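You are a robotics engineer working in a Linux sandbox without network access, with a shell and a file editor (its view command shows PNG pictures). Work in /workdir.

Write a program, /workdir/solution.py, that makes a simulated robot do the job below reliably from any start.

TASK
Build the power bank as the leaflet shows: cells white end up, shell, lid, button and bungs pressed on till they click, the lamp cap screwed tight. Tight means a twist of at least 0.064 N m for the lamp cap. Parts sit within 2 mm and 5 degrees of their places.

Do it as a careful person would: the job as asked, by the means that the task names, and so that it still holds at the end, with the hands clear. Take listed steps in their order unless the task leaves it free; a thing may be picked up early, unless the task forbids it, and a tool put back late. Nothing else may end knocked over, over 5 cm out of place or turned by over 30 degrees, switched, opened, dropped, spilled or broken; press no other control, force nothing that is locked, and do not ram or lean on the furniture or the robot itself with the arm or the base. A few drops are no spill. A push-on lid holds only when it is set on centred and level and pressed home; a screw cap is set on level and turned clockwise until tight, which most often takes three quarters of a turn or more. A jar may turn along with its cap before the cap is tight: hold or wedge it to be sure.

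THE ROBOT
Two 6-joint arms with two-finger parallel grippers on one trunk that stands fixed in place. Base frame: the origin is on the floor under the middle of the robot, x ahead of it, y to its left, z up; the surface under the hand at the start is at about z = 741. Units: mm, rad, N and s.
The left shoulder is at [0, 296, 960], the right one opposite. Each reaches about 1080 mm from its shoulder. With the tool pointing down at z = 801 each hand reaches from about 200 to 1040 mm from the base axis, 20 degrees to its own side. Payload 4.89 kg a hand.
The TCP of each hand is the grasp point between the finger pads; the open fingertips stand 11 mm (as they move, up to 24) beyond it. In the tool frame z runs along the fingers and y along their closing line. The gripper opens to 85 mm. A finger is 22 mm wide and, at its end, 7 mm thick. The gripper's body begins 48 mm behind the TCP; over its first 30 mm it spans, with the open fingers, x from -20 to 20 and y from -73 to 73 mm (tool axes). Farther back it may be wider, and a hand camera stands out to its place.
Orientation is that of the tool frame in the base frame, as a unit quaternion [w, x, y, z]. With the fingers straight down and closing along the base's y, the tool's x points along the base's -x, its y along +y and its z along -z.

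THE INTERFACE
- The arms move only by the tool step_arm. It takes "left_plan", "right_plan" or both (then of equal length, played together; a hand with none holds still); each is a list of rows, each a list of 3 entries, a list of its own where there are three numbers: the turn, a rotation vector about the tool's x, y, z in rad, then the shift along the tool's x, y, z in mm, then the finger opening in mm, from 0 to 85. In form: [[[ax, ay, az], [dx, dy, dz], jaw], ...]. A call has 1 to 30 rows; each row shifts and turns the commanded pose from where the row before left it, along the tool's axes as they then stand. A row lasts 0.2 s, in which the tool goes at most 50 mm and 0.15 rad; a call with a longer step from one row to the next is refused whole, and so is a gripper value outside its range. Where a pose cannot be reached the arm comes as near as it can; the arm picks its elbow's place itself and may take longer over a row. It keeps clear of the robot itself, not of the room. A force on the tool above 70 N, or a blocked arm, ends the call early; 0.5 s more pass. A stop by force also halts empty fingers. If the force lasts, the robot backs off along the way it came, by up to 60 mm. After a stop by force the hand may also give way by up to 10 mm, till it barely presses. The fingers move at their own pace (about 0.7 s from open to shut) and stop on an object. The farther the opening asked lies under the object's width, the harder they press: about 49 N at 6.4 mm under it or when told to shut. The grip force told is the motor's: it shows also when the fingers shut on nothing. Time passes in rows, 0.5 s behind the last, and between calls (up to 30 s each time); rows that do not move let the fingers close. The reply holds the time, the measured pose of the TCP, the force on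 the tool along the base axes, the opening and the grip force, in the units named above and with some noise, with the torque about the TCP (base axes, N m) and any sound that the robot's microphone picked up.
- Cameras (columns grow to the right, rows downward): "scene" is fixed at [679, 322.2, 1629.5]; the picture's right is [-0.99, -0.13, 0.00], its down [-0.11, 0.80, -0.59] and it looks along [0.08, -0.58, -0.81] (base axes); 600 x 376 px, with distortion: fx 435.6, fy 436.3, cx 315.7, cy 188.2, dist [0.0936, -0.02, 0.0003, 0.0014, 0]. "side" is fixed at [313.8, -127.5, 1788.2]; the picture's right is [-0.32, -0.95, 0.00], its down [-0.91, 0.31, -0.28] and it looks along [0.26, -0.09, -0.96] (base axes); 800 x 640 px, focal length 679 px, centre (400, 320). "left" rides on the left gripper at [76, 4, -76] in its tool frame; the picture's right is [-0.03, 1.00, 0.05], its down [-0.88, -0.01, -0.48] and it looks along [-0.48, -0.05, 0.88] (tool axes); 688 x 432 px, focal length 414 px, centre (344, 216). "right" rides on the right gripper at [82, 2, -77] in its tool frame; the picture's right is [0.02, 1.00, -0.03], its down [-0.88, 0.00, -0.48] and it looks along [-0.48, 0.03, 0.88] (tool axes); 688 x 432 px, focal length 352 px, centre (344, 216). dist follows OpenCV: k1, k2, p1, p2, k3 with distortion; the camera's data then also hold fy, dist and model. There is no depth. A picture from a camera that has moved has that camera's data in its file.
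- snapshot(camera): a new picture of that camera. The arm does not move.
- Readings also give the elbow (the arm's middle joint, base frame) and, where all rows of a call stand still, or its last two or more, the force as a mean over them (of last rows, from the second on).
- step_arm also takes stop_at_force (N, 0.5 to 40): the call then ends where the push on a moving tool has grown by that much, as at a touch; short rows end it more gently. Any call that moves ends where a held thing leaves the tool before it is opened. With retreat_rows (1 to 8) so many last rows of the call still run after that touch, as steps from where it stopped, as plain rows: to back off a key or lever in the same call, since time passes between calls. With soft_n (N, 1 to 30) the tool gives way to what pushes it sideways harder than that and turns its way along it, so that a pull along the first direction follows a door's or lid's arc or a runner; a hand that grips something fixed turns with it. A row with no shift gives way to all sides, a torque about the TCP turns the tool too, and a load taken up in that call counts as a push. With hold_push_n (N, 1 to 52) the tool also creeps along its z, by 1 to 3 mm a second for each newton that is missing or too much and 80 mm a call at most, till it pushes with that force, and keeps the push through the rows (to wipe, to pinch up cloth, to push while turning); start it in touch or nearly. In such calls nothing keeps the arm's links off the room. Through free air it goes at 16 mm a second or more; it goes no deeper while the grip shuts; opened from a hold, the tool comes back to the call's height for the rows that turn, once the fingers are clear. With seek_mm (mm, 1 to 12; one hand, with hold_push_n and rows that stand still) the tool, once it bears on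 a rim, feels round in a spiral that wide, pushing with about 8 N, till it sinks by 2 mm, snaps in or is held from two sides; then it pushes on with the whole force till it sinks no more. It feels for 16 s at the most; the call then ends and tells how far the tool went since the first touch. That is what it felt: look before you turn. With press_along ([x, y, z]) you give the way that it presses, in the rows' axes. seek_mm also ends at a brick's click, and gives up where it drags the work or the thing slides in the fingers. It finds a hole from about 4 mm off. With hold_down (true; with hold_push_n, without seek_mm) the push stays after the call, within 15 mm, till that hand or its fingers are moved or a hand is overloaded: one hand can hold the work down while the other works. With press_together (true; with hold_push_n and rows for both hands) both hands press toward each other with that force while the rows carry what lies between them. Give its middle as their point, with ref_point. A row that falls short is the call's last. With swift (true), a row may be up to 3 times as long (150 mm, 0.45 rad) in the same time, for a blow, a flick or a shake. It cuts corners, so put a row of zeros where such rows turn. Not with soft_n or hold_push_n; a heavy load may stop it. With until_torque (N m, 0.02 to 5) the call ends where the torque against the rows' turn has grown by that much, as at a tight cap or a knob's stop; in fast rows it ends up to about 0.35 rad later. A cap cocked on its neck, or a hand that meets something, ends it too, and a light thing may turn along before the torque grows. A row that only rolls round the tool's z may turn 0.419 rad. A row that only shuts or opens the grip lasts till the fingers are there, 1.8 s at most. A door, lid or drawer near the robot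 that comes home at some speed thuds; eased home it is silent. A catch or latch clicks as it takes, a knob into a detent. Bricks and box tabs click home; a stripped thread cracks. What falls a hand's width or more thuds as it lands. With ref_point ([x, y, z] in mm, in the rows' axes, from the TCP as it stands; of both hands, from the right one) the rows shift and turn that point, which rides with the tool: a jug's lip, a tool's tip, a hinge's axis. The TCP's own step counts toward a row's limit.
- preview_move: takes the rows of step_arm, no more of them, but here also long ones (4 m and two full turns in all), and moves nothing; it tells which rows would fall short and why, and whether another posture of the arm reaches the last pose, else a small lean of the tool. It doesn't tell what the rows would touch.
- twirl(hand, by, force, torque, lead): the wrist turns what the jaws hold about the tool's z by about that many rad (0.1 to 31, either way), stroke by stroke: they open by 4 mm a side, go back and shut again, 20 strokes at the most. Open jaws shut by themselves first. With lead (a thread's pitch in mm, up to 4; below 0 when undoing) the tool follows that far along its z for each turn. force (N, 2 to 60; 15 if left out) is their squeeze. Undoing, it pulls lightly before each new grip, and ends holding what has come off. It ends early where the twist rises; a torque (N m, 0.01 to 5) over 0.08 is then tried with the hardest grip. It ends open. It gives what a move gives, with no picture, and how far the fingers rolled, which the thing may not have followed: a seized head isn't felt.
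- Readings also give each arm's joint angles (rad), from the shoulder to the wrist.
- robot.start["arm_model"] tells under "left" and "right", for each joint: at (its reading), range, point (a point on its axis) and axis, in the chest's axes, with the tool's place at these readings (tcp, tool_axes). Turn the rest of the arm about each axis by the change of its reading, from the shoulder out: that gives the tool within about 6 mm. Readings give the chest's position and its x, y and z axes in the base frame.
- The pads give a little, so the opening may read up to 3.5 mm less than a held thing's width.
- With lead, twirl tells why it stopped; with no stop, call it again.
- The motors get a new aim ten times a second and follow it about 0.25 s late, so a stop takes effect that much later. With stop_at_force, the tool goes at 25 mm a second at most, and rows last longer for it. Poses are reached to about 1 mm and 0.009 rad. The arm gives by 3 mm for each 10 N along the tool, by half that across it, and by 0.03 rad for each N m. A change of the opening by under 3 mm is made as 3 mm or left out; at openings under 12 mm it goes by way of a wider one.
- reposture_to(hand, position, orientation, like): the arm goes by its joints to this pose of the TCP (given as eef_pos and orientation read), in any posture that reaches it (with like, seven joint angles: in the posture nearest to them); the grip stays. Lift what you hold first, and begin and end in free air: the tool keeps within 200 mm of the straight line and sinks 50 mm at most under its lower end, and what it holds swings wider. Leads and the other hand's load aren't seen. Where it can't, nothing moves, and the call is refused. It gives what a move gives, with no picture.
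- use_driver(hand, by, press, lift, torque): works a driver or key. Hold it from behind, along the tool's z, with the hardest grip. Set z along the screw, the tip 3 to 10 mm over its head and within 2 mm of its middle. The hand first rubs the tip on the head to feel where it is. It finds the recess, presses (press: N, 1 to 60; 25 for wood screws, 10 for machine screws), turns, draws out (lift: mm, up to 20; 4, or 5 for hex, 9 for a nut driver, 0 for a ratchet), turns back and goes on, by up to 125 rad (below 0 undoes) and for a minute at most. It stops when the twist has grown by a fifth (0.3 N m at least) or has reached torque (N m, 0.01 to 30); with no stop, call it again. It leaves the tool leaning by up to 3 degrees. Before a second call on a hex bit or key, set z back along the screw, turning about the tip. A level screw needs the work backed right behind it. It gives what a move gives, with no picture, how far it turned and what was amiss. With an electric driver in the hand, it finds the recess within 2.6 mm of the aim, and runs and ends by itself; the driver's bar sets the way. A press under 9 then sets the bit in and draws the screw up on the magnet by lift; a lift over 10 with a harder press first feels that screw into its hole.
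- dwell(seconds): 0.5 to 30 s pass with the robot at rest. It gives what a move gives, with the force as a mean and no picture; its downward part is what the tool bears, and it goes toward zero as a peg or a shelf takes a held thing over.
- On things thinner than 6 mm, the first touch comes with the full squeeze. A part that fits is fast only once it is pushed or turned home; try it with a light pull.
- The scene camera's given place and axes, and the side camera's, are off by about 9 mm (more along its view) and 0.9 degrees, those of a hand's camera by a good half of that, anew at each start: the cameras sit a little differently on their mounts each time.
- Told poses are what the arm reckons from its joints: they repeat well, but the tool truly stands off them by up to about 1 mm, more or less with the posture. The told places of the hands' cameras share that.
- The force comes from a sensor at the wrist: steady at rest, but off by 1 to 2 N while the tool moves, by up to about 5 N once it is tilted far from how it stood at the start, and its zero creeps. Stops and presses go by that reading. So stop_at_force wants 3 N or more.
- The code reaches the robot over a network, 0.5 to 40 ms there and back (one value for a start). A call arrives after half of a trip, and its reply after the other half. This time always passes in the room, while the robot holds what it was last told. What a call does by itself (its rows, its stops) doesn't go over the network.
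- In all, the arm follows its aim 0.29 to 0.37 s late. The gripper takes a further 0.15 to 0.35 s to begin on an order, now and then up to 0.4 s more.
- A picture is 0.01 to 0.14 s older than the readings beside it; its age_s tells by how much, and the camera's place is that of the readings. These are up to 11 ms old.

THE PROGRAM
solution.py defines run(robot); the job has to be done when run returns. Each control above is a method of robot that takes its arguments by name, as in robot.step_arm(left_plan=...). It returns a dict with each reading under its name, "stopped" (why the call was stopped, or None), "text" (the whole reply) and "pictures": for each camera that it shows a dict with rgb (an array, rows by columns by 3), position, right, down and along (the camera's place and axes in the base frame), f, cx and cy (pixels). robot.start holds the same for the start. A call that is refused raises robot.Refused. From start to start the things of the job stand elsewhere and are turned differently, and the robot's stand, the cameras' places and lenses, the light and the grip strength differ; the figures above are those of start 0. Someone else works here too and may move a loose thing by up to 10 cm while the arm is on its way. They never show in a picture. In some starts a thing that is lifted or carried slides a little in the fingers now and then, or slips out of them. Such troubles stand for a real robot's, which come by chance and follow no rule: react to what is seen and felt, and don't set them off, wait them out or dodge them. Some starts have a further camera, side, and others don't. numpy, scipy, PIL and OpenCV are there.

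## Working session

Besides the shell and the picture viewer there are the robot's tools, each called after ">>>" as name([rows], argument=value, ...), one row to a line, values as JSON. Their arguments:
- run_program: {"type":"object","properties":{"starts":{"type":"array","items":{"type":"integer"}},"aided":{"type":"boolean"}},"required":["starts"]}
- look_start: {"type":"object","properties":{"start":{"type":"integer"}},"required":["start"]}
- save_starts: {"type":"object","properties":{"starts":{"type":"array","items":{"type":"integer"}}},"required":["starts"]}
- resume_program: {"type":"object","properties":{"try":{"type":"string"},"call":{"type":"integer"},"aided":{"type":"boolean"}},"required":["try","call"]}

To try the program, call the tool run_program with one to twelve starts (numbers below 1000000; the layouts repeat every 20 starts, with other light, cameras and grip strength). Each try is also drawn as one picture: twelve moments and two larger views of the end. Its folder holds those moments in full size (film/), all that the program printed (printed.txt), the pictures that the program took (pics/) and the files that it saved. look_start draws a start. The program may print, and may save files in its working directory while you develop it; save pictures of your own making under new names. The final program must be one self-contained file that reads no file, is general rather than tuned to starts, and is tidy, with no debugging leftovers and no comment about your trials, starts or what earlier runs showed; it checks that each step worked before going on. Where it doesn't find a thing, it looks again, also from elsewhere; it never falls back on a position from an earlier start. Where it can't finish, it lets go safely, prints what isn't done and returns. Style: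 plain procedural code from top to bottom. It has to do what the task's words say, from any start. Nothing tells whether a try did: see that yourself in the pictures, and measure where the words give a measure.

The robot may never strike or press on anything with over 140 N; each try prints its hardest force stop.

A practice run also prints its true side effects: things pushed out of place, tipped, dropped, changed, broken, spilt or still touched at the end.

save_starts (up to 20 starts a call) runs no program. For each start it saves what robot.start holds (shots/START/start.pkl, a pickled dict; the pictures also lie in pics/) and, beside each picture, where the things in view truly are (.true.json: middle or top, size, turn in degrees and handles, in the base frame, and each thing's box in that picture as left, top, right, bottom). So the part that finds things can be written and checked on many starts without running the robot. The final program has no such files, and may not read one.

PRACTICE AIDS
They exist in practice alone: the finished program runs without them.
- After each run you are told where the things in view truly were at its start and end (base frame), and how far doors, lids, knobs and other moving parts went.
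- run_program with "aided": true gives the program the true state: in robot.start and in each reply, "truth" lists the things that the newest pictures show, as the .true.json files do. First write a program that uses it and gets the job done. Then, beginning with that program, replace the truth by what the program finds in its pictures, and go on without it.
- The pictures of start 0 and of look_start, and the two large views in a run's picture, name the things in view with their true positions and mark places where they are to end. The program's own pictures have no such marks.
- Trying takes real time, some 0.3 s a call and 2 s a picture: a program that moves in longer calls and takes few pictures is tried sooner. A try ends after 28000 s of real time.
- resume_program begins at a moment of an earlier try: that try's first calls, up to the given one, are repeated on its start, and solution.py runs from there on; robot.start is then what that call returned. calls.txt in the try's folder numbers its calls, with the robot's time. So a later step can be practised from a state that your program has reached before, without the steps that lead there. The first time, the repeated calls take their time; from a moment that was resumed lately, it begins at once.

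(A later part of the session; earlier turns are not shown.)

>>> run_program(starts=[302,303,304,305,306,307,308,309,310,311,312,313])

```text
start 302: the program ran to its end; ended at 1254 s after 684 calls; force stops 0; side effects: none; picture: runs/085_start302/film.png
truly, at the start (base frame, mm): purple cell middle [574.0, 101.0, 772.0], turned 142.0 degrees; purple cell middle [677.0, 184.0, 776.0], turned 118.0 degrees; purple cell middle [648.0, 135.0, 776.0], turned -17.0 degrees; purple cell middle [687.0, 146.0, 776.0], turned -154.0 degrees; purple cell middle [658.0, 98.0, 776.0], turned -134.0 degrees; purple cell middle [697.0, 108.0, 776.0], turned 89.0 degrees; purple cell middle [619.0, -91.0, 772.0], turned 101.0 degrees; purple cell middle [675.0, -190.0, 772.0], turned -136.0 degrees; fibre divider middle [787.0, 94.0, 774.0], turned -88.0 degrees; charging board middle [788.0, 51.0, 779.0], turned -88.0 degrees; cell spacer middle [576.0, -326.0, 748.0], turned -63.0 degrees; contact plate middle [868.0, -96.0, 754.0], turned -93.0 degrees; case shell middle [949.0, -378.0, 767.0], turned -8.0 degrees; case lid middle [530.0, -3.0, 748.0], turned -12.0 degrees; lamp cap middle [579.0, -108.0, 747.0], turned -122.0 degrees; button cap middle [680.0, -470.0, 745.0], turned 65.0 degrees
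truly, at the end (base frame, mm): purple cell middle [744.0, -45.0, 783.0], turned 122.0 degrees; purple cell middle [748.0, -68.0, 783.0], turned 38.0 degrees; purple cell middle [727.0, -96.0, 783.0], turned 21.0 degrees; purple cell middle [731.0, -120.0, 783.0], turned -115.0 degrees; purple cell middle [752.0, -92.0, 783.0], turned 160.0 degrees; purple cell middle [757.0, -116.0, 783.0], turned 24.0 degrees; purple cell middle [719.0, -48.0, 783.0], turned 111.0 degrees; purple cell middle [723.0, -73.0, 783.0], turned -51.0 degrees; fibre divider middle [747.0, -135.0, 782.0], turned -80.0 degrees; charging board middle [750.0, -156.0, 787.0], turned -80.0 degrees; cell spacer middle [738.0, -83.0, 815.0], turned 99.0 degrees; contact plate middle [738.0, -83.0, 822.0], turned -81.0 degrees; case shell middle [741.0, -100.0, 791.0], turned 99.0 degrees; case lid middle [741.0, -100.0, 832.0], turned -81.0 degrees; lamp cap middle [734.0, -59.0, 843.0], turned 65.0 degrees; button cap middle [741.0, -104.0, 841.0], turned 123.0 degrees
the power bank is built

start 303: the program ran to its end; ended at 1237 s after 668 calls; force stops 0; side effects: none; picture: runs/085_start303/film.png
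truly, at the start (base frame, mm): purple cell middle [615.0, 6.0, 768.0], turned -133.0 degrees; purple cell middle [713.0, 159.0, 772.0], turned -131.0 degrees; purple cell middle [688.0, 109.0, 772.0], turned -10.0 degrees; purple cell middle [726.0, 123.0, 772.0], turned 142.0 degrees; purple cell middle [702.0, 73.0, 772.0], turned 138.0 degrees; purple cell middle [739.0, 87.0, 772.0], turned -111.0 degrees; purple cell middle [715.0, 38.0, 772.0], turned 68.0 degrees; purple cell middle [858.0, -101.0, 768.0], turned -61.0 degrees; fibre divider middle [858.0, 32.0, 770.0], turned -101.0 degrees; charging board middle [850.0, -9.0, 776.0], turned -101.0 degrees; cell spacer middle [912.0, -157.0, 755.0], turned 103.0 degrees; contact plate middle [875.0, 169.0, 742.0], turned 16.0 degrees; case shell middle [843.0, -465.0, 763.0], turned 84.0 degrees; case lid middle [609.0, -198.0, 745.0], turned -70.0 degrees; lamp cap middle [760.0, -399.0, 744.0], turned 153.0 degrees; button cap middle [864.0, -201.0, 742.0], turned -84.0 degrees
truly, at the end (base frame, mm): purple cell middle [771.0, -121.0, 779.0], turned -162.0 degrees; purple cell middle [772.0, -145.0, 779.0], turned 140.0 degrees; purple cell middle [773.0, -168.0, 779.0], turned -100.0 degrees; purple cell middle [747.0, -169.0, 779.0], turned -156.0 degrees; purple cell middle [773.0, -192.0, 779.0], turned 64.0 degrees; purple cell middle [747.0, -145.0, 779.0], turned -78.0 degrees; purple cell middle [748.0, -193.0, 779.0], turned 99.0 degrees; purple cell middle [747.0, -122.0, 779.0], turned -60.0 degrees; fibre divider middle [760.0, -208.0, 778.0], turned -89.0 degrees; charging board middle [761.0, -229.0, 783.0], turned -89.0 degrees; cell spacer middle [760.0, -157.0, 811.0], turned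 -89.0 degrees; contact plate middle [760.0, -157.0, 817.0], turned -89.0 degrees; case shell middle [760.0, -174.0, 787.0], turned 91.0 degrees; case lid middle [760.0, -174.0, 827.0], turned -88.0 degrees; lamp cap middle [759.0, -133.0, 838.0], turned 146.0 degrees; button cap middle [760.0, -178.0, 836.0], turned -141.0 degrees
the power bank is built

start 304: the program ran to its end; ended at 1190 s after 687 calls; force stops 0; side effects: none; picture: runs/085_start304/film.png
truly, at the start (base frame, mm): purple cell middle [702.0, 195.0, 765.0], turned 48.0 degrees; purple cell middle [816.0, 46.0, 765.0], turned 61.0 degrees; purple cell middle [553.0, 37.0, 769.0], turned 29.0 degrees; purple cell middle [748.0, 103.0, 765.0], turned -115.0 degrees; purple cell middle [543.0, -3.0, 769.0], turned 179.0 degrees; purple cell middle [584.0, -14.0, 769.0], turned -139.0 degrees; purple cell middle [585.0, -203.0, 765.0], turned 175.0 degrees; purple cell middle [748.0, -178.0, 765.0], turned -99.0 degrees; fibre divider middle [710.0, 27.0, 768.0], turned -90.0 degrees; charging board middle [710.0, -18.0, 773.0], turned -90.0 degrees; cell spacer middle [539.0, -275.0, 740.0], turned -4.0 degrees; contact plate middle [820.0, -119.0, 747.0], turned 80.0 degrees; case shell middle [800.0, -463.0, 773.0], turned -97.0 degrees; case lid middle [860.0, 145.0, 740.0], turned 17.0 degrees; lamp cap middle [632.0, -356.0, 740.0], turned -64.0 degrees; button cap middle [578.0, -551.0, 737.0], turned -121.0 degrees
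truly, at the end (base frame, mm): purple cell middle [672.0, -172.0, 777.0], turned 104.0 degrees; purple cell middle [697.0, -199.0, 777.0], turned -14.0 degrees; purple cell middle [699.0, -122.0, 777.0], turned -3.0 degrees; purple cell middle [673.0, -146.0, 777.0], turned -58.0 degrees; purple cell middle [674.0, -120.0, 777.0], turned 162.0 degrees; purple cell middle [698.0, -147.0, 777.0], turned 144.0 degrees; purple cell middle [697.0, -173.0, 777.0], turned 113.0 degrees; purple cell middle [671.0, -197.0, 777.0], turned -26.0 degrees; fibre divider middle [683.0, -214.0, 776.0], turned -92.0 degrees; charging board middle [682.0, -232.0, 781.0], turned -92.0 degrees; cell spacer middle [685.0, -159.0, 810.0], turned 88.0 degrees; contact plate middle [685.0, -159.0, 818.0], turned 88.0 degrees; case shell middle [684.0, -177.0, 785.0], turned 88.0 degrees; case lid middle [684.0, -177.0, 829.0], turned -92.0 degrees; lamp cap middle [686.0, -134.0, 840.0], turned -30.0 degrees; button cap middle [684.0, -182.0, 837.0], turned -18.0 degrees
the power bank is built

start 305: the program ran to its end; ended at 1623 s after 854 calls; force stops 0; side effects: none; picture: runs/085_start305/film.png
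truly, at the start (base frame, mm): purple cell middle [714.0, 306.0, 762.0], turned -166.0 degrees; purple cell middle [688.0, 238.0, 765.0], turned -35.0 degrees; purple cell middle [557.0, 201.0, 762.0], turned -11.0 degrees; purple cell middle [684.0, 201.0, 765.0], turned 165.0 degrees; purple cell middle [642.0, 168.0, 765.0], turned 19.0 degrees; purple cell middle [681.0, 164.0, 765.0], turned 92.0 degrees; purple cell middle [638.0, 130.0, 765.0], turned -78.0 degrees; purple cell middle [616.0, 25.0, 762.0], turned 175.0 degrees; fibre divider middle [821.0, 196.0, 764.0], turned -109.0 degrees; charging board middle [808.0, 158.0, 769.0], turned -109.0 degrees; cell spacer middle [886.0, 381.0, 739.0], turned -166.0 degrees; contact plate middle [905.0, -2.0, 746.0], turned -92.0 degrees; case shell middle [938.0, -204.0, 757.0], turned 136.0 degrees; case lid middle [836.0, -290.0, 739.0], turned -84.0 degrees; lamp cap middle [702.0, -201.0, 738.0], turned -85.0 degrees; button cap middle [1014.0, -312.0, 736.0], turned -40.0 degrees
truly, at the end (base frame, mm): purple cell middle [751.0, -32.0, 773.0], turned 58.0 degrees; purple cell middle [769.0, -3.0, 773.0], turned -111.0 degrees; purple cell middle [757.0, 42.0, 773.0], turned -41.0 degrees; purple cell middle [740.0, 14.0, 773.0], turned -136.0 degrees; purple cell middle [775.0, -26.0, 773.0], turned -150.0 degrees; purple cell middle [763.0, 20.0, 773.0], turned 31.0 degrees; purple cell middle [745.0, -9.0, 773.0], turned -3.0 degrees; purple cell middle [734.0, 36.0, 773.0], turned 174.0 degrees; fibre divider middle [767.0, -46.0, 771.0], turned 104.0 degrees; charging board middle [770.0, -59.0, 776.0], turned 104.0 degrees; cell spacer middle [754.0, 5.0, 803.0], turned -76.0 degrees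; contact plate middle [754.0, 5.0, 810.0], turned 104.0 degrees; case shell middle [758.0, -11.0, 780.0], turned 104.0 degrees; case lid middle [758.0, -10.0, 820.0], turned -76.0 degrees; lamp cap middle [748.0, 28.0, 830.0], turned -36.0 degrees; button cap middle [759.0, -15.0, 828.0], turned -158.0 degrees
the cell slipped out of the fingers
the lid slipped out of the fingers
the power bank is built

start 306: the program ran to its end; ended at 1770 s after 930 calls; force stops 0; side effects: none; picture: runs/085_start306/film.png
truly, at the start (base frame, mm): purple cell middle [751.0, -100.0, 776.0], turned -141.0 degrees; purple cell middle [653.0, -47.0, 780.0], turned -66.0 degrees; purple cell middle [605.0, -75.0, 780.0], turned -50.0 degrees; purple cell middle [644.0, -85.0, 780.0], turned 102.0 degrees; purple cell middle [595.0, -112.0, 780.0], turned -2.0 degrees; purple cell middle [635.0, -122.0, 780.0], turned 59.0 degrees; purple cell middle [586.0, -150.0, 780.0], turned 61.0 degrees; purple cell middle [823.0, -224.0, 776.0], turned -80.0 degrees; fibre divider middle [804.0, -123.0, 779.0], turned -113.0 degrees; charging board middle [787.0, -162.0, 784.0], turned -113.0 degrees; cell spacer middle [770.0, 10.0, 753.0], turned 86.0 degrees; contact plate middle [856.0, -317.0, 759.0], turned -120.0 degrees; case shell middle [800.0, -548.0, 771.0], turned 143.0 degrees; case lid middle [541.0, -302.0, 753.0], turned 6.0 degrees; lamp cap middle [578.0, -395.0, 752.0], turned -77.0 degrees; button cap middle [660.0, -422.0, 750.0], turned -112.0 degrees
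truly, at the end (base frame, mm): purple cell middle [718.0, -266.0, 788.0], turned -153.0 degrees; purple cell middle [713.0, -290.0, 788.0], turned -18.0 degrees; purple cell middle [733.0, -319.0, 788.0], turned -122.0 degrees; purple cell middle [738.0, -295.0, 788.0], turned 30.0 degrees; purple cell middle [704.0, -337.0, 788.0], turned 46.0 degrees; purple cell middle [708.0, -314.0, 788.0], turned 123.0 degrees; purple cell middle [728.0, -342.0, 788.0], turned -10.0 degrees; purple cell middle [743.0, -271.0, 788.0], turned -91.0 degrees; fibre divider middle [712.0, -357.0, 786.0], turned -102.0 degrees; charging board middle [708.0, -375.0, 791.0], turned -102.0 degrees; cell spacer middle [723.0, -304.0, 819.0], turned 78.0 degrees; contact plate middle [723.0, -305.0, 826.0], turned -102.0 degrees; case shell middle [720.0, -321.0, 795.0], turned 78.0 degrees; case lid middle [720.0, -321.0, 836.0], turned -102.0 degrees; lamp cap middle [728.0, -281.0, 847.0], turned 21.0 degrees; button cap middle [719.0, -325.0, 844.0], turned -136.0 degrees
the spacer slipped out of the fingers
the spacer could not be reached, as the fingers met something
the spacer could not be reached, as the fingers met something
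the spacer could not be reached, as the fingers met something
the spacer could not be reached, as the fingers met something
the spacer could not be reached, as the fingers met something
the spacer could not be reached, as the fingers met something
the spacer could not be reached, as the fingers met something
the power bank is built

start 307: the program ran to its end; ended at 1488 s after 750 calls; force stops 0; side effects: none; picture: runs/085_start307/film.png
truly, at the start (base frame, mm): purple cell middle [646.0, -33.0, 769.0], turned -105.0 degrees; purple cell middle [632.0, -104.0, 773.0], turned 138.0 degrees; purple cell middle [587.0, -132.0, 773.0], turned -158.0 degrees; purple cell middle [624.0, -141.0, 773.0], turned 52.0 degrees; purple cell middle [579.0, -168.0, 773.0], turned -146.0 degrees; purple cell middle [617.0, -177.0, 773.0], turned 5.0 degrees; purple cell middle [571.0, -205.0, 773.0], turned 114.0 degrees; purple cell middle [519.0, -297.0, 769.0], turned 156.0 degrees; fibre divider middle [708.0, -198.0, 772.0], turned -100.0 degrees; charging board middle [701.0, -238.0, 777.0], turned -100.0 degrees; cell spacer middle [436.0, -190.0, 747.0], turned -80.0 degrees; contact plate middle [714.0, -420.0, 754.0], turned -99.0 degrees; case shell middle [610.0, -655.0, 776.0], turned -97.0 degrees; case lid middle [381.0, -343.0, 747.0], turned -153.0 degrees; lamp cap middle [613.0, -526.0, 746.0], turned -144.0 degrees; button cap middle [696.0, -421.0, 744.0], turned -121.0 degrees
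truly, at the end (base frame, mm): purple cell middle [617.0, -333.0, 781.0], turned -143.0 degrees; purple cell middle [591.0, -353.0, 781.0], turned 26.0 degrees; purple cell middle [611.0, -379.0, 781.0], turned 134.0 degrees; purple cell middle [614.0, -356.0, 781.0], turned -16.0 degrees; purple cell middle [584.0, -399.0, 781.0], turned 102.0 degrees; purple cell middle [587.0, -375.0, 781.0], turned -108.0 degrees; purple cell middle [608.0, -402.0, 781.0], turned 47.0 degrees; purple cell middle [593.0, -330.0, 781.0], turned 148.0 degrees; fibre divider middle [594.0, -415.0, 779.0], turned 83.0 degrees; charging board middle [592.0, -435.0, 784.0], turned 83.0 degrees; cell spacer middle [601.0, -366.0, 811.0], turned 82.0 degrees; contact plate middle [600.0, -366.0, 817.0], turned -98.0 degrees; case shell middle [599.0, -382.0, 787.0], turned -97.0 degrees; case lid middle [599.0, -382.0, 827.0], turned -97.0 degrees; lamp cap middle [603.0, -344.0, 837.0], turned -170.0 degrees; button cap middle [598.0, -387.0, 835.0], turned -171.0 degrees
the shell is not where it was seen
the bung slipped out of the fingers
the power bank is built

start 308: the program ran to its end; ended at 1364 s after 744 calls; force stops 0; side effects: none; picture: runs/085_start308/film.png
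truly, at the start (base frame, mm): purple cell middle [492.0, 132.0, 769.0], turned -62.0 degrees; purple cell middle [727.0, 173.0, 773.0], turned -170.0 degrees; purple cell middle [687.0, 136.0, 773.0], turned 14.0 degrees; purple cell middle [727.0, 136.0, 773.0], turned -81.0 degrees; purple cell middle [687.0, 99.0, 773.0], turned -151.0 degrees; purple cell middle [726.0, 98.0, 773.0], turned 125.0 degrees; purple cell middle [668.0, -6.0, 769.0], turned -156.0 degrees; purple cell middle [671.0, -143.0, 769.0], turned -123.0 degrees; fibre divider middle [850.0, 47.0, 772.0], turned -113.0 degrees; charging board middle [834.0, 9.0, 777.0], turned -113.0 degrees; cell spacer middle [846.0, -138.0, 756.0], turned 95.0 degrees; contact plate middle [831.0, 161.0, 744.0], turned 166.0 degrees; case shell middle [938.0, -462.0, 765.0], turned 121.0 degrees; case lid middle [769.0, -329.0, 747.0], turned -171.0 degrees; lamp cap middle [655.0, -320.0, 746.0], turned 13.0 degrees; button cap middle [597.0, -186.0, 744.0], turned -101.0 degrees
truly, at the end (base frame, mm): purple cell middle [770.0, -102.0, 781.0], turned -105.0 degrees; purple cell middle [770.0, -125.0, 781.0], turned 116.0 degrees; purple cell middle [746.0, -149.0, 781.0], turned 60.0 degrees; purple cell middle [770.0, -149.0, 781.0], turned -155.0 degrees; purple cell middle [746.0, -172.0, 781.0], turned -90.0 degrees; purple cell middle [770.0, -172.0, 781.0], turned 52.0 degrees; purple cell middle [745.0, -126.0, 781.0], turned -96.0 degrees; purple cell middle [745.0, -102.0, 781.0], turned -122.0 degrees; fibre divider middle [759.0, -188.0, 779.0], turned -89.0 degrees; charging board middle [759.0, -208.0, 784.0], turned -89.0 degrees; cell spacer middle [758.0, -137.0, 811.0], turned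 91.0 degrees; contact plate middle [758.0, -137.0, 818.0], turned 91.0 degrees; case shell middle [758.0, -154.0, 788.0], turned -89.0 degrees; case lid middle [758.0, -154.0, 828.0], turned -89.0 degrees; lamp cap middle [758.0, -114.0, 838.0], turned -152.0 degrees; button cap middle [758.0, -159.0, 836.0], turned -94.0 degrees
the power bank is built

start 309: the program ran to its end; ended at 1125 s after 647 calls; force stops 0; side effects: none; picture: runs/085_start309/film.png
truly, at the start (base frame, mm): purple cell middle [526.0, 116.0, 779.0], turned -6.0 degrees; purple cell middle [672.0, -9.0, 779.0], turned -26.0 degrees; purple cell middle [521.0, 3.0, 783.0], turned 7.0 degrees; purple cell middle [559.0, 19.0, 783.0], turned 172.0 degrees; purple cell middle [537.0, -34.0, 783.0], turned 117.0 degrees; purple cell middle [575.0, -17.0, 783.0], turned -79.0 degrees; purple cell middle [496.0, -246.0, 779.0], turned 127.0 degrees; purple cell middle [561.0, -148.0, 779.0], turned -15.0 degrees; fibre divider middle [774.0, -43.0, 781.0], turned -71.0 degrees; charging board middle [789.0, -84.0, 787.0], turned -71.0 degrees; cell spacer middle [760.0, -345.0, 765.0], turned 92.0 degrees; contact plate middle [752.0, 60.0, 752.0], turned -115.0 degrees; case shell middle [757.0, -501.0, 786.0], turned -101.0 degrees; case lid middle [558.0, -409.0, 755.0], turned -40.0 degrees; lamp cap middle [845.0, -569.0, 754.0], turned 161.0 degrees; button cap middle [561.0, -255.0, 751.0], turned 115.0 degrees
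truly, at the end (base frame, mm): purple cell middle [648.0, -210.0, 791.0], turned -101.0 degrees; purple cell middle [622.0, -207.0, 791.0], turned 28.0 degrees; purple cell middle [618.0, -256.0, 791.0], turned 32.0 degrees; purple cell middle [620.0, -232.0, 791.0], turned -163.0 degrees; purple cell middle [644.0, -259.0, 791.0], turned 37.0 degrees; purple cell middle [646.0, -234.0, 791.0], turned -159.0 degrees; purple cell middle [650.0, -184.0, 791.0], turned 122.0 degrees; purple cell middle [625.0, -182.0, 791.0], turned -20.0 degrees; fibre divider middle [630.0, -274.0, 789.0], turned 85.0 degrees; charging board middle [628.0, -296.0, 795.0], turned 85.0 degrees; cell spacer middle [634.0, -220.0, 823.0], turned -95.0 degrees; contact plate middle [634.0, -220.0, 830.0], turned -94.0 degrees; case shell middle [633.0, -238.0, 798.0], turned 86.0 degrees; case lid middle [633.0, -238.0, 841.0], turned -95.0 degrees; lamp cap middle [636.0, -196.0, 852.0], turned 100.0 degrees; button cap middle [632.0, -243.0, 849.0], turned 118.0 degrees
the power bank is built

start 310: the program ran to its end; ended at 1199 s after 665 calls; force stops 0; side effects: none; picture: runs/085_start310/film.png
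truly, at the start (base frame, mm): purple cell middle [549.0, -40.0, 772.0], turned 24.0 degrees; purple cell middle [742.0, 62.0, 777.0], turned 165.0 degrees; purple cell middle [684.0, 49.0, 777.0], turned -58.0 degrees; purple cell middle [721.0, 27.0, 777.0], turned -160.0 degrees; purple cell middle [663.0, 14.0, 777.0], turned 18.0 degrees; purple cell middle [700.0, -8.0, 777.0], turned 76.0 degrees; purple cell middle [642.0, -21.0, 777.0], turned 175.0 degrees; purple cell middle [844.0, -361.0, 772.0], turned 64.0 degrees; fibre divider middle [794.0, -50.0, 775.0], turned -98.0 degrees; charging board middle [788.0, -94.0, 781.0], turned -98.0 degrees; cell spacer middle [851.0, -212.0, 758.0], turned 86.0 degrees; contact plate middle [905.0, 94.0, 744.0], turned 163.0 degrees; case shell middle [856.0, -528.0, 767.0], turned 105.0 degrees; case lid middle [724.0, -408.0, 748.0], turned 0.0 degrees; lamp cap middle [713.0, -599.0, 747.0], turned -56.0 degrees; button cap middle [713.0, -532.0, 744.0], turned -135.0 degrees
truly, at the end (base frame, mm): purple cell middle [736.0, -172.0, 785.0], turned -12.0 degrees; purple cell middle [710.0, -169.0, 785.0], turned 145.0 degrees; purple cell middle [705.0, -220.0, 785.0], turned -3.0 degrees; purple cell middle [734.0, -197.0, 785.0], turned 120.0 degrees; purple cell middle [730.0, -248.0, 785.0], turned -62.0 degrees; purple cell middle [703.0, -246.0, 785.0], turned 145.0 degrees; purple cell middle [732.0, -223.0, 785.0], turned 95.0 degrees; purple cell middle [708.0, -194.0, 785.0], turned 148.0 degrees; fibre divider middle [715.0, -263.0, 783.0], turned -95.0 degrees; charging board middle [713.0, -282.0, 789.0], turned -95.0 degrees; cell spacer middle [720.0, -209.0, 818.0], turned 84.0 degrees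; contact plate middle [720.0, -209.0, 825.0], turned 85.0 degrees; case shell middle [718.0, -226.0, 792.0], turned -95.0 degrees; case lid middle [718.0, -226.0, 836.0], turned -95.0 degrees; lamp cap middle [722.0, -183.0, 847.0], turned -157.0 degrees; button cap middle [718.0, -231.0, 845.0], turned 172.0 degrees
the power bank is built

start 311: the program ran to its end; ended at 1487 s after 823 calls; force stops 0; side effects: none; picture: runs/085_start311/film.png
truly, at the start (base frame, mm): purple cell middle [558.0, 91.0, 782.0], turned -24.0 degrees; purple cell middle [769.0, 255.0, 786.0], turned -85.0 degrees; purple cell middle [729.0, 211.0, 786.0], turned -33.0 degrees; purple cell middle [772.0, 214.0, 786.0], turned 40.0 degrees; purple cell middle [732.0, 169.0, 786.0], turned 165.0 degrees; purple cell middle [776.0, 172.0, 786.0], turned 143.0 degrees; purple cell middle [675.0, -192.0, 782.0], turned -59.0 degrees; purple cell middle [768.0, -220.0, 782.0], turned 53.0 degrees; fibre divider middle [875.0, 164.0, 784.0], turned -114.0 degrees; charging board middle [856.0, 123.0, 790.0], turned -114.0 degrees; cell spacer middle [621.0, -20.0, 756.0], turned -99.0 degrees; contact plate middle [927.0, -118.0, 763.0], turned -78.0 degrees; case shell middle [1081.0, -331.0, 776.0], turned 28.0 degrees; case lid middle [899.0, -358.0, 757.0], turned -73.0 degrees; lamp cap middle [672.0, -346.0, 756.0], turned -62.0 degrees; button cap middle [737.0, -80.0, 753.0], turned 123.0 degrees
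truly, at the end (base frame, mm): purple cell middle [789.0, -5.0, 794.0], turned -31.0 degrees; purple cell middle [826.0, -80.0, 794.0], turned -167.0 degrees; purple cell middle [795.0, -56.0, 794.0], turned 34.0 degrees; purple cell middle [799.0, -83.0, 794.0], turned 92.0 degrees; purple cell middle [819.0, -27.0, 794.0], turned 142.0 degrees; purple cell middle [822.0, -54.0, 794.0], turned 30.0 degrees; purple cell middle [792.0, -31.0, 794.0], turned 23.0 degrees; purple cell middle [816.0, -1.0, 794.0], turned 60.0 degrees; fibre divider middle [814.0, -99.0, 793.0], turned 97.0 degrees; charging board middle [817.0, -120.0, 798.0], turned 97.0 degrees; cell spacer middle [807.0, -42.0, 828.0], turned -83.0 degrees; contact plate middle [807.0, -42.0, 836.0], turned -83.0 degrees; case shell middle [809.0, -60.0, 802.0], turned -83.0 degrees; case lid middle [809.0, -60.0, 847.0], turned -83.0 degrees; lamp cap middle [804.0, -17.0, 858.0], turned -20.0 degrees; button cap middle [810.0, -65.0, 856.0], turned 127.0 degrees
the bung slipped out of the fingers
the power bank is built

start 312: the program ran to its end; ended at 1195 s after 676 calls; force stops 0; side effects: none; picture: runs/085_start312/film.png
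truly, at the start (base frame, mm): purple cell middle [535.0, 304.0, 768.0], turned -86.0 degrees; purple cell middle [667.0, 212.0, 772.0], turned -154.0 degrees; purple cell middle [615.0, 195.0, 772.0], turned 65.0 degrees; purple cell middle [651.0, 178.0, 772.0], turned -90.0 degrees; purple cell middle [599.0, 160.0, 772.0], turned -54.0 degrees; purple cell middle [635.0, 143.0, 772.0], turned -135.0 degrees; purple cell middle [633.0, -82.0, 768.0], turned -30.0 degrees; purple cell middle [788.0, 77.0, 768.0], turned 114.0 degrees; fibre divider middle [765.0, 165.0, 770.0], turned -66.0 degrees; charging board middle [782.0, 127.0, 775.0], turned -66.0 degrees; cell spacer middle [831.0, -25.0, 755.0], turned -77.0 degrees; contact plate middle [612.0, 13.0, 742.0], turned -12.0 degrees; case shell middle [863.0, -176.0, 763.0], turned 90.0 degrees; case lid middle [482.0, -150.0, 745.0], turned 66.0 degrees; lamp cap middle [759.0, -109.0, 744.0], turned -175.0 degrees; button cap middle [752.0, -226.0, 742.0], turned 70.0 degrees
truly, at the end (base frame, mm): purple cell middle [687.0, 36.0, 779.0], turned -104.0 degrees; purple cell middle [715.0, 18.0, 779.0], turned 142.0 degrees; purple cell middle [721.0, -5.0, 779.0], turned -14.0 degrees; purple cell middle [696.0, -10.0, 779.0], turned -18.0 degrees; purple cell middle [701.0, -34.0, 779.0], turned 18.0 degrees; purple cell middle [691.0, 13.0, 779.0], turned -64.0 degrees; purple cell middle [711.0, 42.0, 779.0], turned -33.0 degrees; purple cell middle [725.0, -29.0, 779.0], turned 81.0 degrees; fibre divider middle [716.0, -46.0, 778.0], turned -78.0 degrees; charging board middle [720.0, -67.0, 783.0], turned 102.0 degrees; cell spacer middle [706.0, 4.0, 810.0], turned -78.0 degrees; contact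 plate middle [706.0, 4.0, 817.0], turned 102.0 degrees; case shell middle [709.0, -12.0, 786.0], turned -78.0 degrees; case lid middle [709.0, -12.0, 827.0], turned -78.0 degrees; lamp cap middle [701.0, 27.0, 838.0], turned -135.0 degrees; button cap middle [710.0, -17.0, 835.0], turned 94.0 degrees
the power bank is built

start 313: the program ran to its end; ended at 1363 s after 759 calls; force stops 0; side effects: none; picture: runs/085_start313/film.png
truly, at the start (base frame, mm): purple cell middle [563.0, 159.0, 784.0], turned -113.0 degrees; purple cell middle [694.0, 278.0, 788.0], turned 154.0 degrees; purple cell middle [666.0, 222.0, 788.0], turned -88.0 degrees; purple cell middle [709.0, 237.0, 788.0], turned 28.0 degrees; purple cell middle [681.0, 181.0, 788.0], turned 132.0 degrees; purple cell middle [724.0, 197.0, 788.0], turned -99.0 degrees; purple cell middle [696.0, 141.0, 788.0], turned -103.0 degrees; purple cell middle [858.0, 111.0, 784.0], turned 76.0 degrees; fibre divider middle [800.0, 222.0, 787.0], turned -71.0 degrees; charging board middle [816.0, 178.0, 793.0], turned -71.0 degrees; cell spacer middle [872.0, 368.0, 758.0], turned -177.0 degrees; contact plate middle [909.0, -5.0, 765.0], turned -53.0 degrees; case shell middle [1078.0, -283.0, 779.0], turned -144.0 degrees; case lid middle [901.0, -337.0, 758.0], turned -101.0 degrees; lamp cap middle [930.0, -155.0, 757.0], turned 45.0 degrees; button cap middle [740.0, -88.0, 754.0], turned -153.0 degrees
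truly, at the end (base frame, mm): purple cell middle [752.0, 51.0, 797.0], turned -130.0 degrees; purple cell middle [792.0, 5.0, 797.0], turned 77.0 degrees; purple cell middle [780.0, 57.0, 797.0], turned -135.0 degrees; purple cell middle [798.0, -21.0, 797.0], turned -34.0 degrees; purple cell middle [759.0, 25.0, 797.0], turned 176.0 degrees; purple cell middle [771.0, -28.0, 797.0], turned -43.0 degrees; purple cell middle [786.0, 31.0, 797.0], turned -165.0 degrees; purple cell middle [764.0, -2.0, 797.0], turned 150.0 degrees; fibre divider middle [789.0, -46.0, 795.0], turned -77.0 degrees; charging board middle [794.0, -65.0, 801.0], turned -77.0 degrees; cell spacer middle [775.0, 15.0, 832.0], turned -77.0 degrees; contact plate middle [775.0, 14.0, 840.0], turned 103.0 degrees; case shell middle [780.0, -4.0, 805.0], turned -77.0 degrees; case lid middle [780.0, -4.0, 851.0], turned -77.0 degrees; lamp cap middle [769.0, 40.0, 863.0], turned 167.0 degrees; button cap middle [781.0, -9.0, 860.0], turned -154.0 degrees
the spacer is not where it was seen
the power bank is built
```

```bash
cd /workdir; cmp dev/sol_085.py solution.py && echo same; cd dev; cat g35.py; echo ----; cat ends.py; python3 ends.py 85; ls -la v.png
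```

```text
same
import numpy as np
D={284:([682,-215,776],[682,-233,781],[685,-160,810],[685,-160,818],[684,-178,785],[684,-178,829],[686,-135,840],[684,-183,837],-92.5),
285:([766,-44,771],[771,-63,776],[754,5,803],[754,4,810],[758,-11,780],[758,-11,820],[749,27,830],[759,-15,828],-76.5),
286:([713,-357,786],[708,-376,791],[724,-305,819],[724,-305,826],[720,-321,795],[720,-321,836],[728,-282,847],[719,-326,844],-102),
287:([594,-415,779],[592,-431,784],[601,-366,811],[600,-366,817],[598,-382,787],[598,-382,827],[603,-343,837],[598,-386,835],-97),
288:([758,-188,779],[759,-209,784],[758,-138,811],[757,-138,818],[758,-154,788],[758,-154,828],[757,-115,838],[758,-159,836],-89),
289:([629,-275,789],[628,-291,795],[634,-220,823],[634,-220,830],[632,-237,798],[632,-237,841],[636,-196,852],[632,-242,849],-95),
290:([715,-263,783],[713,-281,789],[720,-209,818],[720,-209,825],[718,-226,792],[718,-226,836],[722,-183,847],[718,-231,845],-95),
291:([815,-102,793],[817,-121,798],[807,-42,828],[807,-43,836],[809,-61,802],[809,-61,847],[804,-17,858],[810,-66,856],-83),
292:([715,-46,778],[719,-66,783],[706,5,810],[706,5,817],[709,-12,786],[709,-12,827],[701,27,838],[710,-16,835],-78.8),
293:([788,-44,795],[793,-65,801],[775,15,832],[775,14,840],[779,-4,805],[779,-4,851],[769,40,863],[781,-9,860],-77),
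294:([659,-314,792],[655,-329,797],[670,-260,825],[670,-260,832],[666,-277,800],[666,-277,842],[674,-236,854],[665,-282,851],-101.7),
295:([767,-60,788],[771,-78,794],[756,-3,823],[756,-3,830],[760,-20,797],[760,-20,841],[751,22,852],[761,-25,850],-78)}
exec("nom="+open('g31.py').read().split("\nnom=")[1])
----
import sys,glob,cv2,numpy as np
ims=[]
for d in sorted(glob.glob(f'/workdir/runs/{int(sys.argv[1]):03d}_*')):
    f=cv2.imread(d+'/film.png'); big=f[600:,:640]
    m=(big[...,0]>230)&(big[...,1]<40)&(big[...,2]>230)
    im=cv2.imread(sorted(glob.glob(d+'/film/*.png'))[-1]); k=im.shape[1]/640
    ys,xs=np.nonzero(m); x,y=np.median(xs)*k,np.median(ys)*k; r=55*k
    M=np.array([[160/r,0,160-x*160/r],[0,160/r,160-y*160/r]])
    c=cv2.warpAffine(im,M,(320,320),flags=cv2.INTER_CUBIC); cv2.putText(c,d[-3:],(4,18),0,.6,(0,0,255),2); ims.append(c)
while len(ims)%4: ims.append(ims[0]*0)
cv2.imwrite('v.png',np.vstack([np.hstack(ims[i:i+4]) for i in range(0,len(ims),4)]))
-rw-r--r-- 1 agent agent 1009269 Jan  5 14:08 v.png
```

View /workdir/dev/v.png

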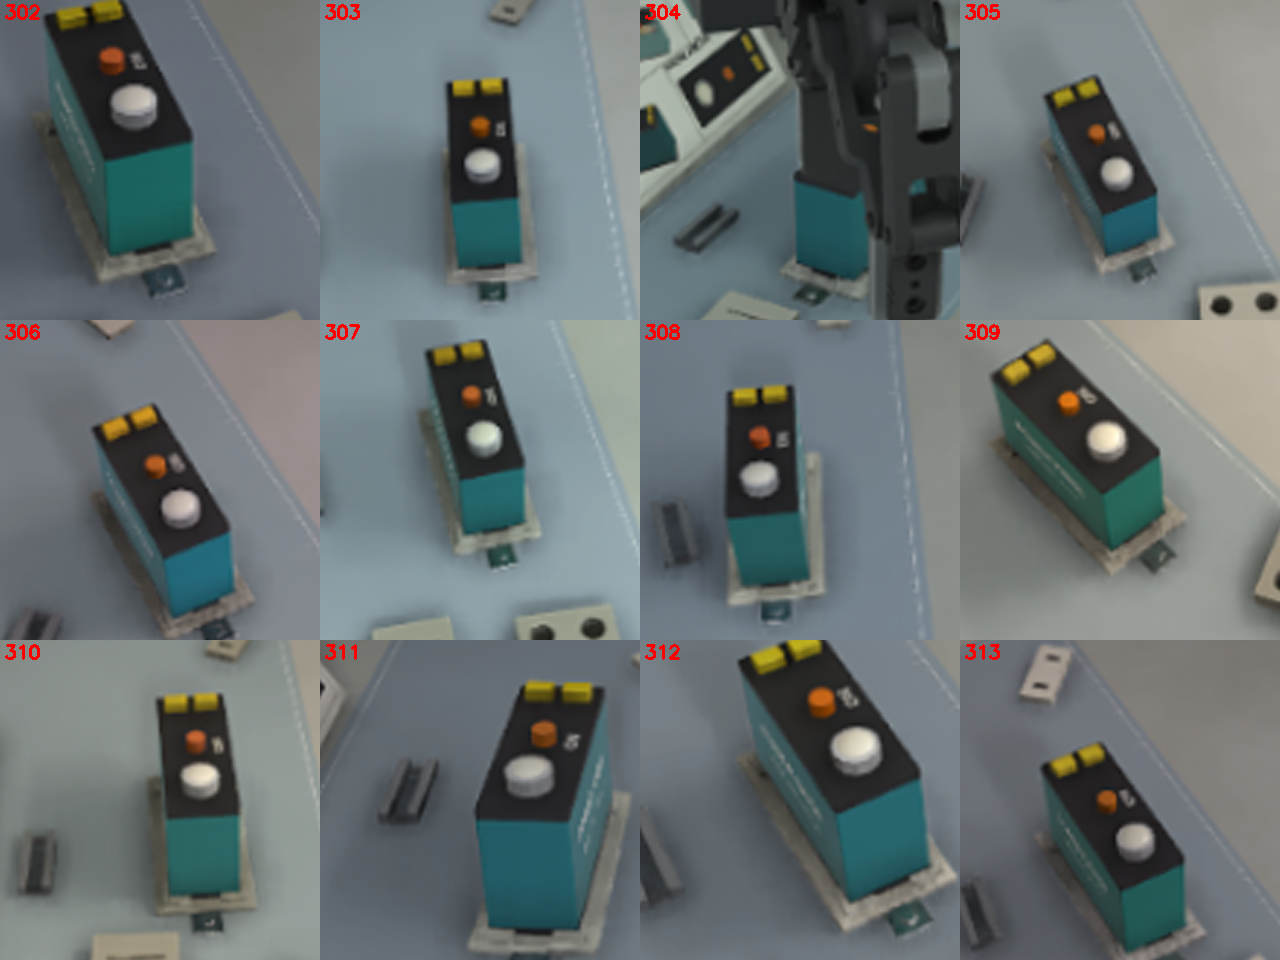

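```bash
cd /workdir/dev; cat > g36.py <<'E'
import numpy as np
D={302:([747,-135,782],[750,-156,787],[738,-83,815],[738,-83,822],[741,-100,791],[741,-100,832],[734,-59,843],[741,-104,841],-80.7),
303:([760,-208,778],[761,-229,783],[760,-157,811],[760,-157,817],[760,-174,787],[760,-174,827],[759,-133,838],[760,-178,836],-88.8),
304:([683,-214,776],[682,-232,781],[685,-159,810],[685,-159,818],[684,-177,785],[684,-177,829],[686,-134,840],[684,-182,837],-92),
305:([767,-46,771],[770,-59,776],[754,5,803],[754,5,810],[758,-11,780],[758,-10,820],[748,28,830],[759,-15,828],-76),
306:([712,-357,786],[708,-375,791],[723,-304,819],[723,-305,826],[720,-321,795],[720,-321,836],[728,-281,847],[719,-325,844],-102),
307:([594,-415,779],[592,-435,784],[601,-366,811],[600,-366,817],[599,-382,787],[599,-382,827],[603,-344,837],[598,-387,835],-97.3),
308:([759,-188,779],[759,-208,784],[758,-137,811],[758,-137,818],[758,-154,788],[758,-154,828],[758,-114,838],[758,-159,836],-89),
309:([630,-274,789],[628,-296,795],[634,-220,823],[634,-220,830],[633,-238,798],[633,-238,841],[636,-196,852],[632,-243,849],-94.7),
310:([715,-263,783],[713,-282,789],[720,-209,818],[720,-209,825],[718,-226,792],[718,-226,836],[722,-183,847],[718,-231,845],-95),
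311:([814,-99,793],[817,-120,798],[807,-42,828],[807,-42,836],[809,-60,802],[809,-60,847],[804,-17,858],[810,-65,856],-83),
312:([716,-46,778],[720,-67,783],[706,4,810],[706,4,817],[709,-12,786],[709,-12,827],[701,27,838],[710,-17,835],-78),
313:([789,-46,795],[794,-65,801],[775,15,832],[775,14,840],[780,-4,805],[780,-4,851],[769,40,863],[781,-9,860],-77)}
exec("nom="+open('g31.py').read().split("\nnom=")[1])
E
python3 g36.py; echo; sed -n '/^nom=/,$p' g31.py; wc -l ../solution.py
```

```text
divider board spacer plate shell lid cap button
302 0.976 [1.4 2.4 0.4 0.3 0.6 0.5 0.1 0.7] [-1.3  2.4]
303 0.959 [2.3 1.7 0.3 0.7 0.6 0.6 0.3 0.5] [-2.1  1.7]
304 1.026 [2.  2.4 0.9 0.3 0.4 0.5 0.5 0.3] [-1.9 -2.4]
305 0.94 [0.9 2.8 0.6 0.2 0.6 0.6 0.3 0.3] [ 0.8 -2.8]
306 0.964 [0.4 1.5 0.7 0.5 0.4 0.3 0.5 0.3] [0.4 1.5]
307 0.927 [2.1 1.3 0.5 0.8 0.5 0.5 0.8 0.6] [-2.1  1.3]
308 0.947 [1.8 1.1 0.7 0.6 0.7 0.3 0.6 0.8] [-1.8  1.1]
309 1.006 [2.  2.2 0.7 0.7 0.5 0.4 0.6 0.5] [-2.  2.]
310 1.027 [2.2 1.7 0.4 0.5 0.4 0.4 0.2 0.5] [-2.1 -1.5]
311 1.043 [0.5 2.1 0.7 0.2 0.2 0.4 0.6 0.6] [-0.4  2. ]
312 0.959 [2.2 2.3 0.5 0.3 0.3 0.3 0.7 0.4] [-2.   2.1]
313 1.079 [2.1 2.3 1.  0.4 0.5 0.4 0.6 0.3] [2.1 2.3]

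nom=np.array([(38,0,31),(56,0,36.5),(-17.25,0,65.5),(-17.25,0,72.5),(0,0,40),(0,0,82.8),(-42.2,0,93.7),(4.7,0,91.2)])
print('divider board spacer plate shell lid cap button')
for k,v in D.items():
    P=np.array(v[:8],float); a=np.radians(v[8]); R=np.array([[np.cos(a),-np.sin(a),0],[np.sin(a),np.cos(a),0],[0,0,1]])
    L=P@R; A=L[2:]-L[2:].mean(0); N=nom[2:]-nom[2:].mean(0); s=(A*N).sum()/(N*N).sum()
    E=L-L[2:].mean(0)-s*(nom-nom[2:].mean(0))
    print(k,round(s,3),np.linalg.norm(E,axis=1).round(1),E[:2,0].round(1))
2136 ../solution.py
```

```bash
cd /workdir; ls runs | tail -60 | tr '\n' ' '; echo; ls -t dev | head -60 | tr '\n' ' '; echo; ls dev/src; wc -l dev/src/*; ls runs/085_*304*/ runs/085_*304*/pics | tail -20
```

```text
074_start259 076_start260 076_start261 076_start262 076_start263 076_start264 076_start265 076_start266 076_start267 076_start268 076_start269 076_start270 076_start271 077_start272 077_start273 077_start274 077_start275 077_start276 077_start277 077_start278 077_start279 077_start280 077_start281 077_start282 077_start283 079_start284 079_start285 079_start286 079_start287 079_start288 079_start289 079_start290 079_start291 079_start292 079_start293 079_start294 079_start295 081_start227 082_start227 083_start284 083_start285 083_start296 083_start297 083_start298 083_start299 083_start300 083_start301 084_start298 085_start302 085_start303 085_start304 085_start305 085_start306 085_start307 085_start308 085_start309 085_start310 085_start311 085_start312 085_start313 
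g36.py v.png NOTES.md src_085 sol_085.py resume.py g46.py g45.py g44.py g43.py shells.pkl g42.py g41.py g40.py g39.py t13.py g38.py g37.py g35.py src_078 g34.py sol_078.py g33.py g32.py sol_077.py v2.png g31.py ends.py src_075 sol_075.py g30.py g29.py g28.py g27.py boards.pkl g26.py g25.py w.py t12.py pp.py src_074 sol_074.py g24.py g23.py g22.py g21.py g20.py g15.py g18.py g19.py src_066 after.sh sol_066.py t11.py g17.py g16.py sol_062.py src_060 g14.py g13.py 
a_base.py
b_parts.py
c_arm.py
d_move.py
e_see.py
f_setup.py
g_find.py
h_grasp.py
i_carry.py
j_build.py
    98 dev/src/a_base.py
   184 dev/src/b_parts.py
   141 dev/src/c_arm.py
   182 dev/src/d_move.py
   232 dev/src/e_see.py
   125 dev/src/f_setup.py
   576 dev/src/g_find.py
    93 dev/src/h_grasp.py
   264 dev/src/i_carry.py
   259 dev/src/j_build.py
  2154 total
684_right.json
684_right.png
686_right.json
686_right.png
688_right.json
688_right.png
690_right.json
690_right.png
702_right.json
702_right.png
706_right.json
706_right.png
716_right.json
716_right.png
718_right.json
718_right.png
724_right.json
724_right.png
728_right.json
728_right.png
```

```bash
cd /workdir; cat runs/085_*304*/printed.txt; grep -n "^def " solution.py | tr '\n' ' ' | sed 's/def //g' | cut -c1-9000
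```

```text
the power bank is built
31:shift(x, y, z): 37:spin(x, y, z): 43:invert(pose): 50:apply(pose, points): 54:rotation_vector(pose): 58:yaw_of(pose): 62:tilt_of(pose): 66:upright(point, yaw): 70:length(vector): 74:unit(vector): 78:box(size_x, size_y, low, high, x=0.0, y=0.0): 83:rectangle(size_x, size_y, z, x=0.0, y=0.0): 87:circle(radius, z, x=0.0, y=0.0): 92:drum(radius, low, high, x=0.0, y=0.0): 101:trace(points, colour, sign=1, **more): 111:solid(size_x, size_y, low, high, x=0.0, y=0.0, radius=0.0): 116:post(radius, low, high, x=0.0, y=0.0): 123:pinch(width, low, high, points=((0, 0),), yaws=(0,), tilts=STEEP + FLAT[:2], asides=(0,), cost=0, **more): 256:stage(kind, place, gates, seated, push, finish=None): 302:read_arm(start, hand): 321:told_pose(reply, hand): 328:wrist_axes(hand, point, along): 338:roll_of(hand, pose): 343:rolled_pose(hand, point, along, roll): 351:arm_balls(hand, pose): 369:tip_depth(jaw): 374:hand_balls(jaw): 386:moved_balls(pose, balls): 390:note_parked(hand): 396:box_gap(balls, pose, low, high): 403:room_gap(hand, pose, jaw, load=None): 426:told(hand): 430:told_load(hand): 434:opening(hand): 438:grips(hand, hold): 444:listen(reply): 449:resync(hand): 457:command(side, control, **arguments): 465:lose(kind, pose, why): 471:follow(hand, poses, jaw=None, **options): 494:line(hand, start, end, stride=45.0): 511:glide(hand, goal, stride=45.0, jaw=None, **options): 515:settle(hand, goal): 530:set_jaw(hand, jaw): 534:load_balls(hand): 539:raised(pose, jaw, load=None): 550:route(hand, goal, jaw): 578:travel(hand, goal, jaw=None): 593:park(hand): 601:take_turn(hand): 615:camera_pose(picture): 621:snap(hand): 627:prepared(view): 644:eye(view): 648:tool_at(view): 652:project(view, points, camera=None): 657:on_level(view, pixels, z): 664:sample(image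, pixels, how=cv2.INTER_LINEAR): 671:shows(view, points): 676:channel(view, name): 682:silhouette(view, points): 686:paint(view, points, mask=None, value=1): 692:painted(view, colour): 706:spots(view, z, radius, sign): 720:grids(points, sizes): 736:outline_samples(view, camera, pose, size, loops): 764:signed(fall, sign): 768:edge_points(image, pixels, normals, sign, reach): 779:fit(views, loops, pose, axes, spread, reaches=(6, 3, 2)): 821:edge_scores(views, loops, poses): 834:best_of(views, loops, poses): 840:heading_to(hand, point): 845:look_at(hand, target, yaw, tilt, distance, aside=0.0, low=False): 859:holder_in(view, z): 875:set_bench(holder): 884:find_cast(hand): 894:calibrate(hand): 937:find_holder(): 953:enlist_left(): 964:hull_of(kind, pose=STANDING): 968:middle_of(kind, pose): 973:resting(kind, rest, point, yaw, lift=0.0): 981:coat_of(kind): 985:held_loops(kind): 989:loops_for(kind, pose): 993:end_for_end(kind, pose): 997:padded(thing, margin): 1002:loose(kind): 1006:fitted(kind): 1010:missing(): 1014:forget(thing): 1018:things_gap(balls, things): 1033:blob_guesses(kind, view): 1056:shade(view, pose, marks): 1062:coloured_share(kind, view, pose): 1068:guesses(kind, view): 1099:overturned(kind, view): 1109:slanted_spacers(view): 1127:port_pairs(kind, view): 1135:upside_down(views, shell): 1150:refined(kind, views, pose, reaches=(6, 3, 2), askew=False): 1168:detect(kind, views, finder=guesses): 1183:best_apart(kind, found): 1192:on_bench(view, point): 1203:foreign(pose): 1208:find_leaflet(views): 1224:add_loose(kind, pose, share=1.0, **more): 1229:unclaimed(kind, pose): 1235:take_stock(views): 1246:survey(): 1256:find_parts(): 1268:stray_paint(kind, view): 1281:stray_points(marked): 1296:distinct(voted): 1302:lone_spots(views): 1320:tumbled_caps(views): 1332:off_table(kind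, pose): 1337:silhouette_fits(kind, marked, point, rounds): 1375:end_contrast(kind, views, pose): 1387:right_way_round(kind, views, pose): 1404:ranged(views, loops, view, pose): 1409:sightings(kind, views, near=None): 1441:goal_of(step): 1445:slots_of(kind): 1449:sits_at(kind, pose, goal): 1454:seen_at(kind, views, goal, least=0.3): 1465:look_round(point, turns, tilt, distance, low=False): 1471:examine(kind, pose, merit): 1484:search(kind): 1516:squared(kind, pose): 1526:adopt(kind, pose): 1535:grip_of(hold): 1546:jaw_for(hold): 1550:hand_gap(tool, jaw, things): 1558:backed(tool, distance): 1562:pads_apart(tool, other): 1566:holds_of(kind, pose, askew=False): 1582:access(hand, kind, pose, hold, others): 1607:plan(thing, goals, fetching=False, pose=None, among=None): 1628:close_looks(hand, hover): 1641:take_aim(thing, way): 1663:pick_up(thing, way): 1698:down_in_hand(hand): 1703:shell_slide(view, grip): 1713:look_in_hand(hand, bumped): 1746:holding_at(hand, pose): 1751:height_over(hand, goal): 1755:press(hand, forces): 1771:lower(hand, goal, step): 1798:let_go(hand): 1805:set_down(hand, goal): 1816:releases(kind, place): 1827:free_places(thing): 1859:fetch(thing): 1885:last_looks(hand): 1890:clicks(): 1895:push_on(hand, kind, pose): 1909:reseat_case(hand, wanted): 1916:click_home(hand, kind, goal): 1933:twirl(hand, angle): 1940:screw_home(hand, goal): 1964:choose(kind, goal): 1981:lies_on_work(thing): 1989:make_way(thing): 1997:steps_left(): 2002:check_plate(hand): 2010:check_divider(views): 2019:leave(hand, kind, goal): 2029:fit_next(): 2063:make_room(): 2074:clear_hand(hand): 2084:persist(action): 2101:retire(hand): 2114:run(robot): 
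```

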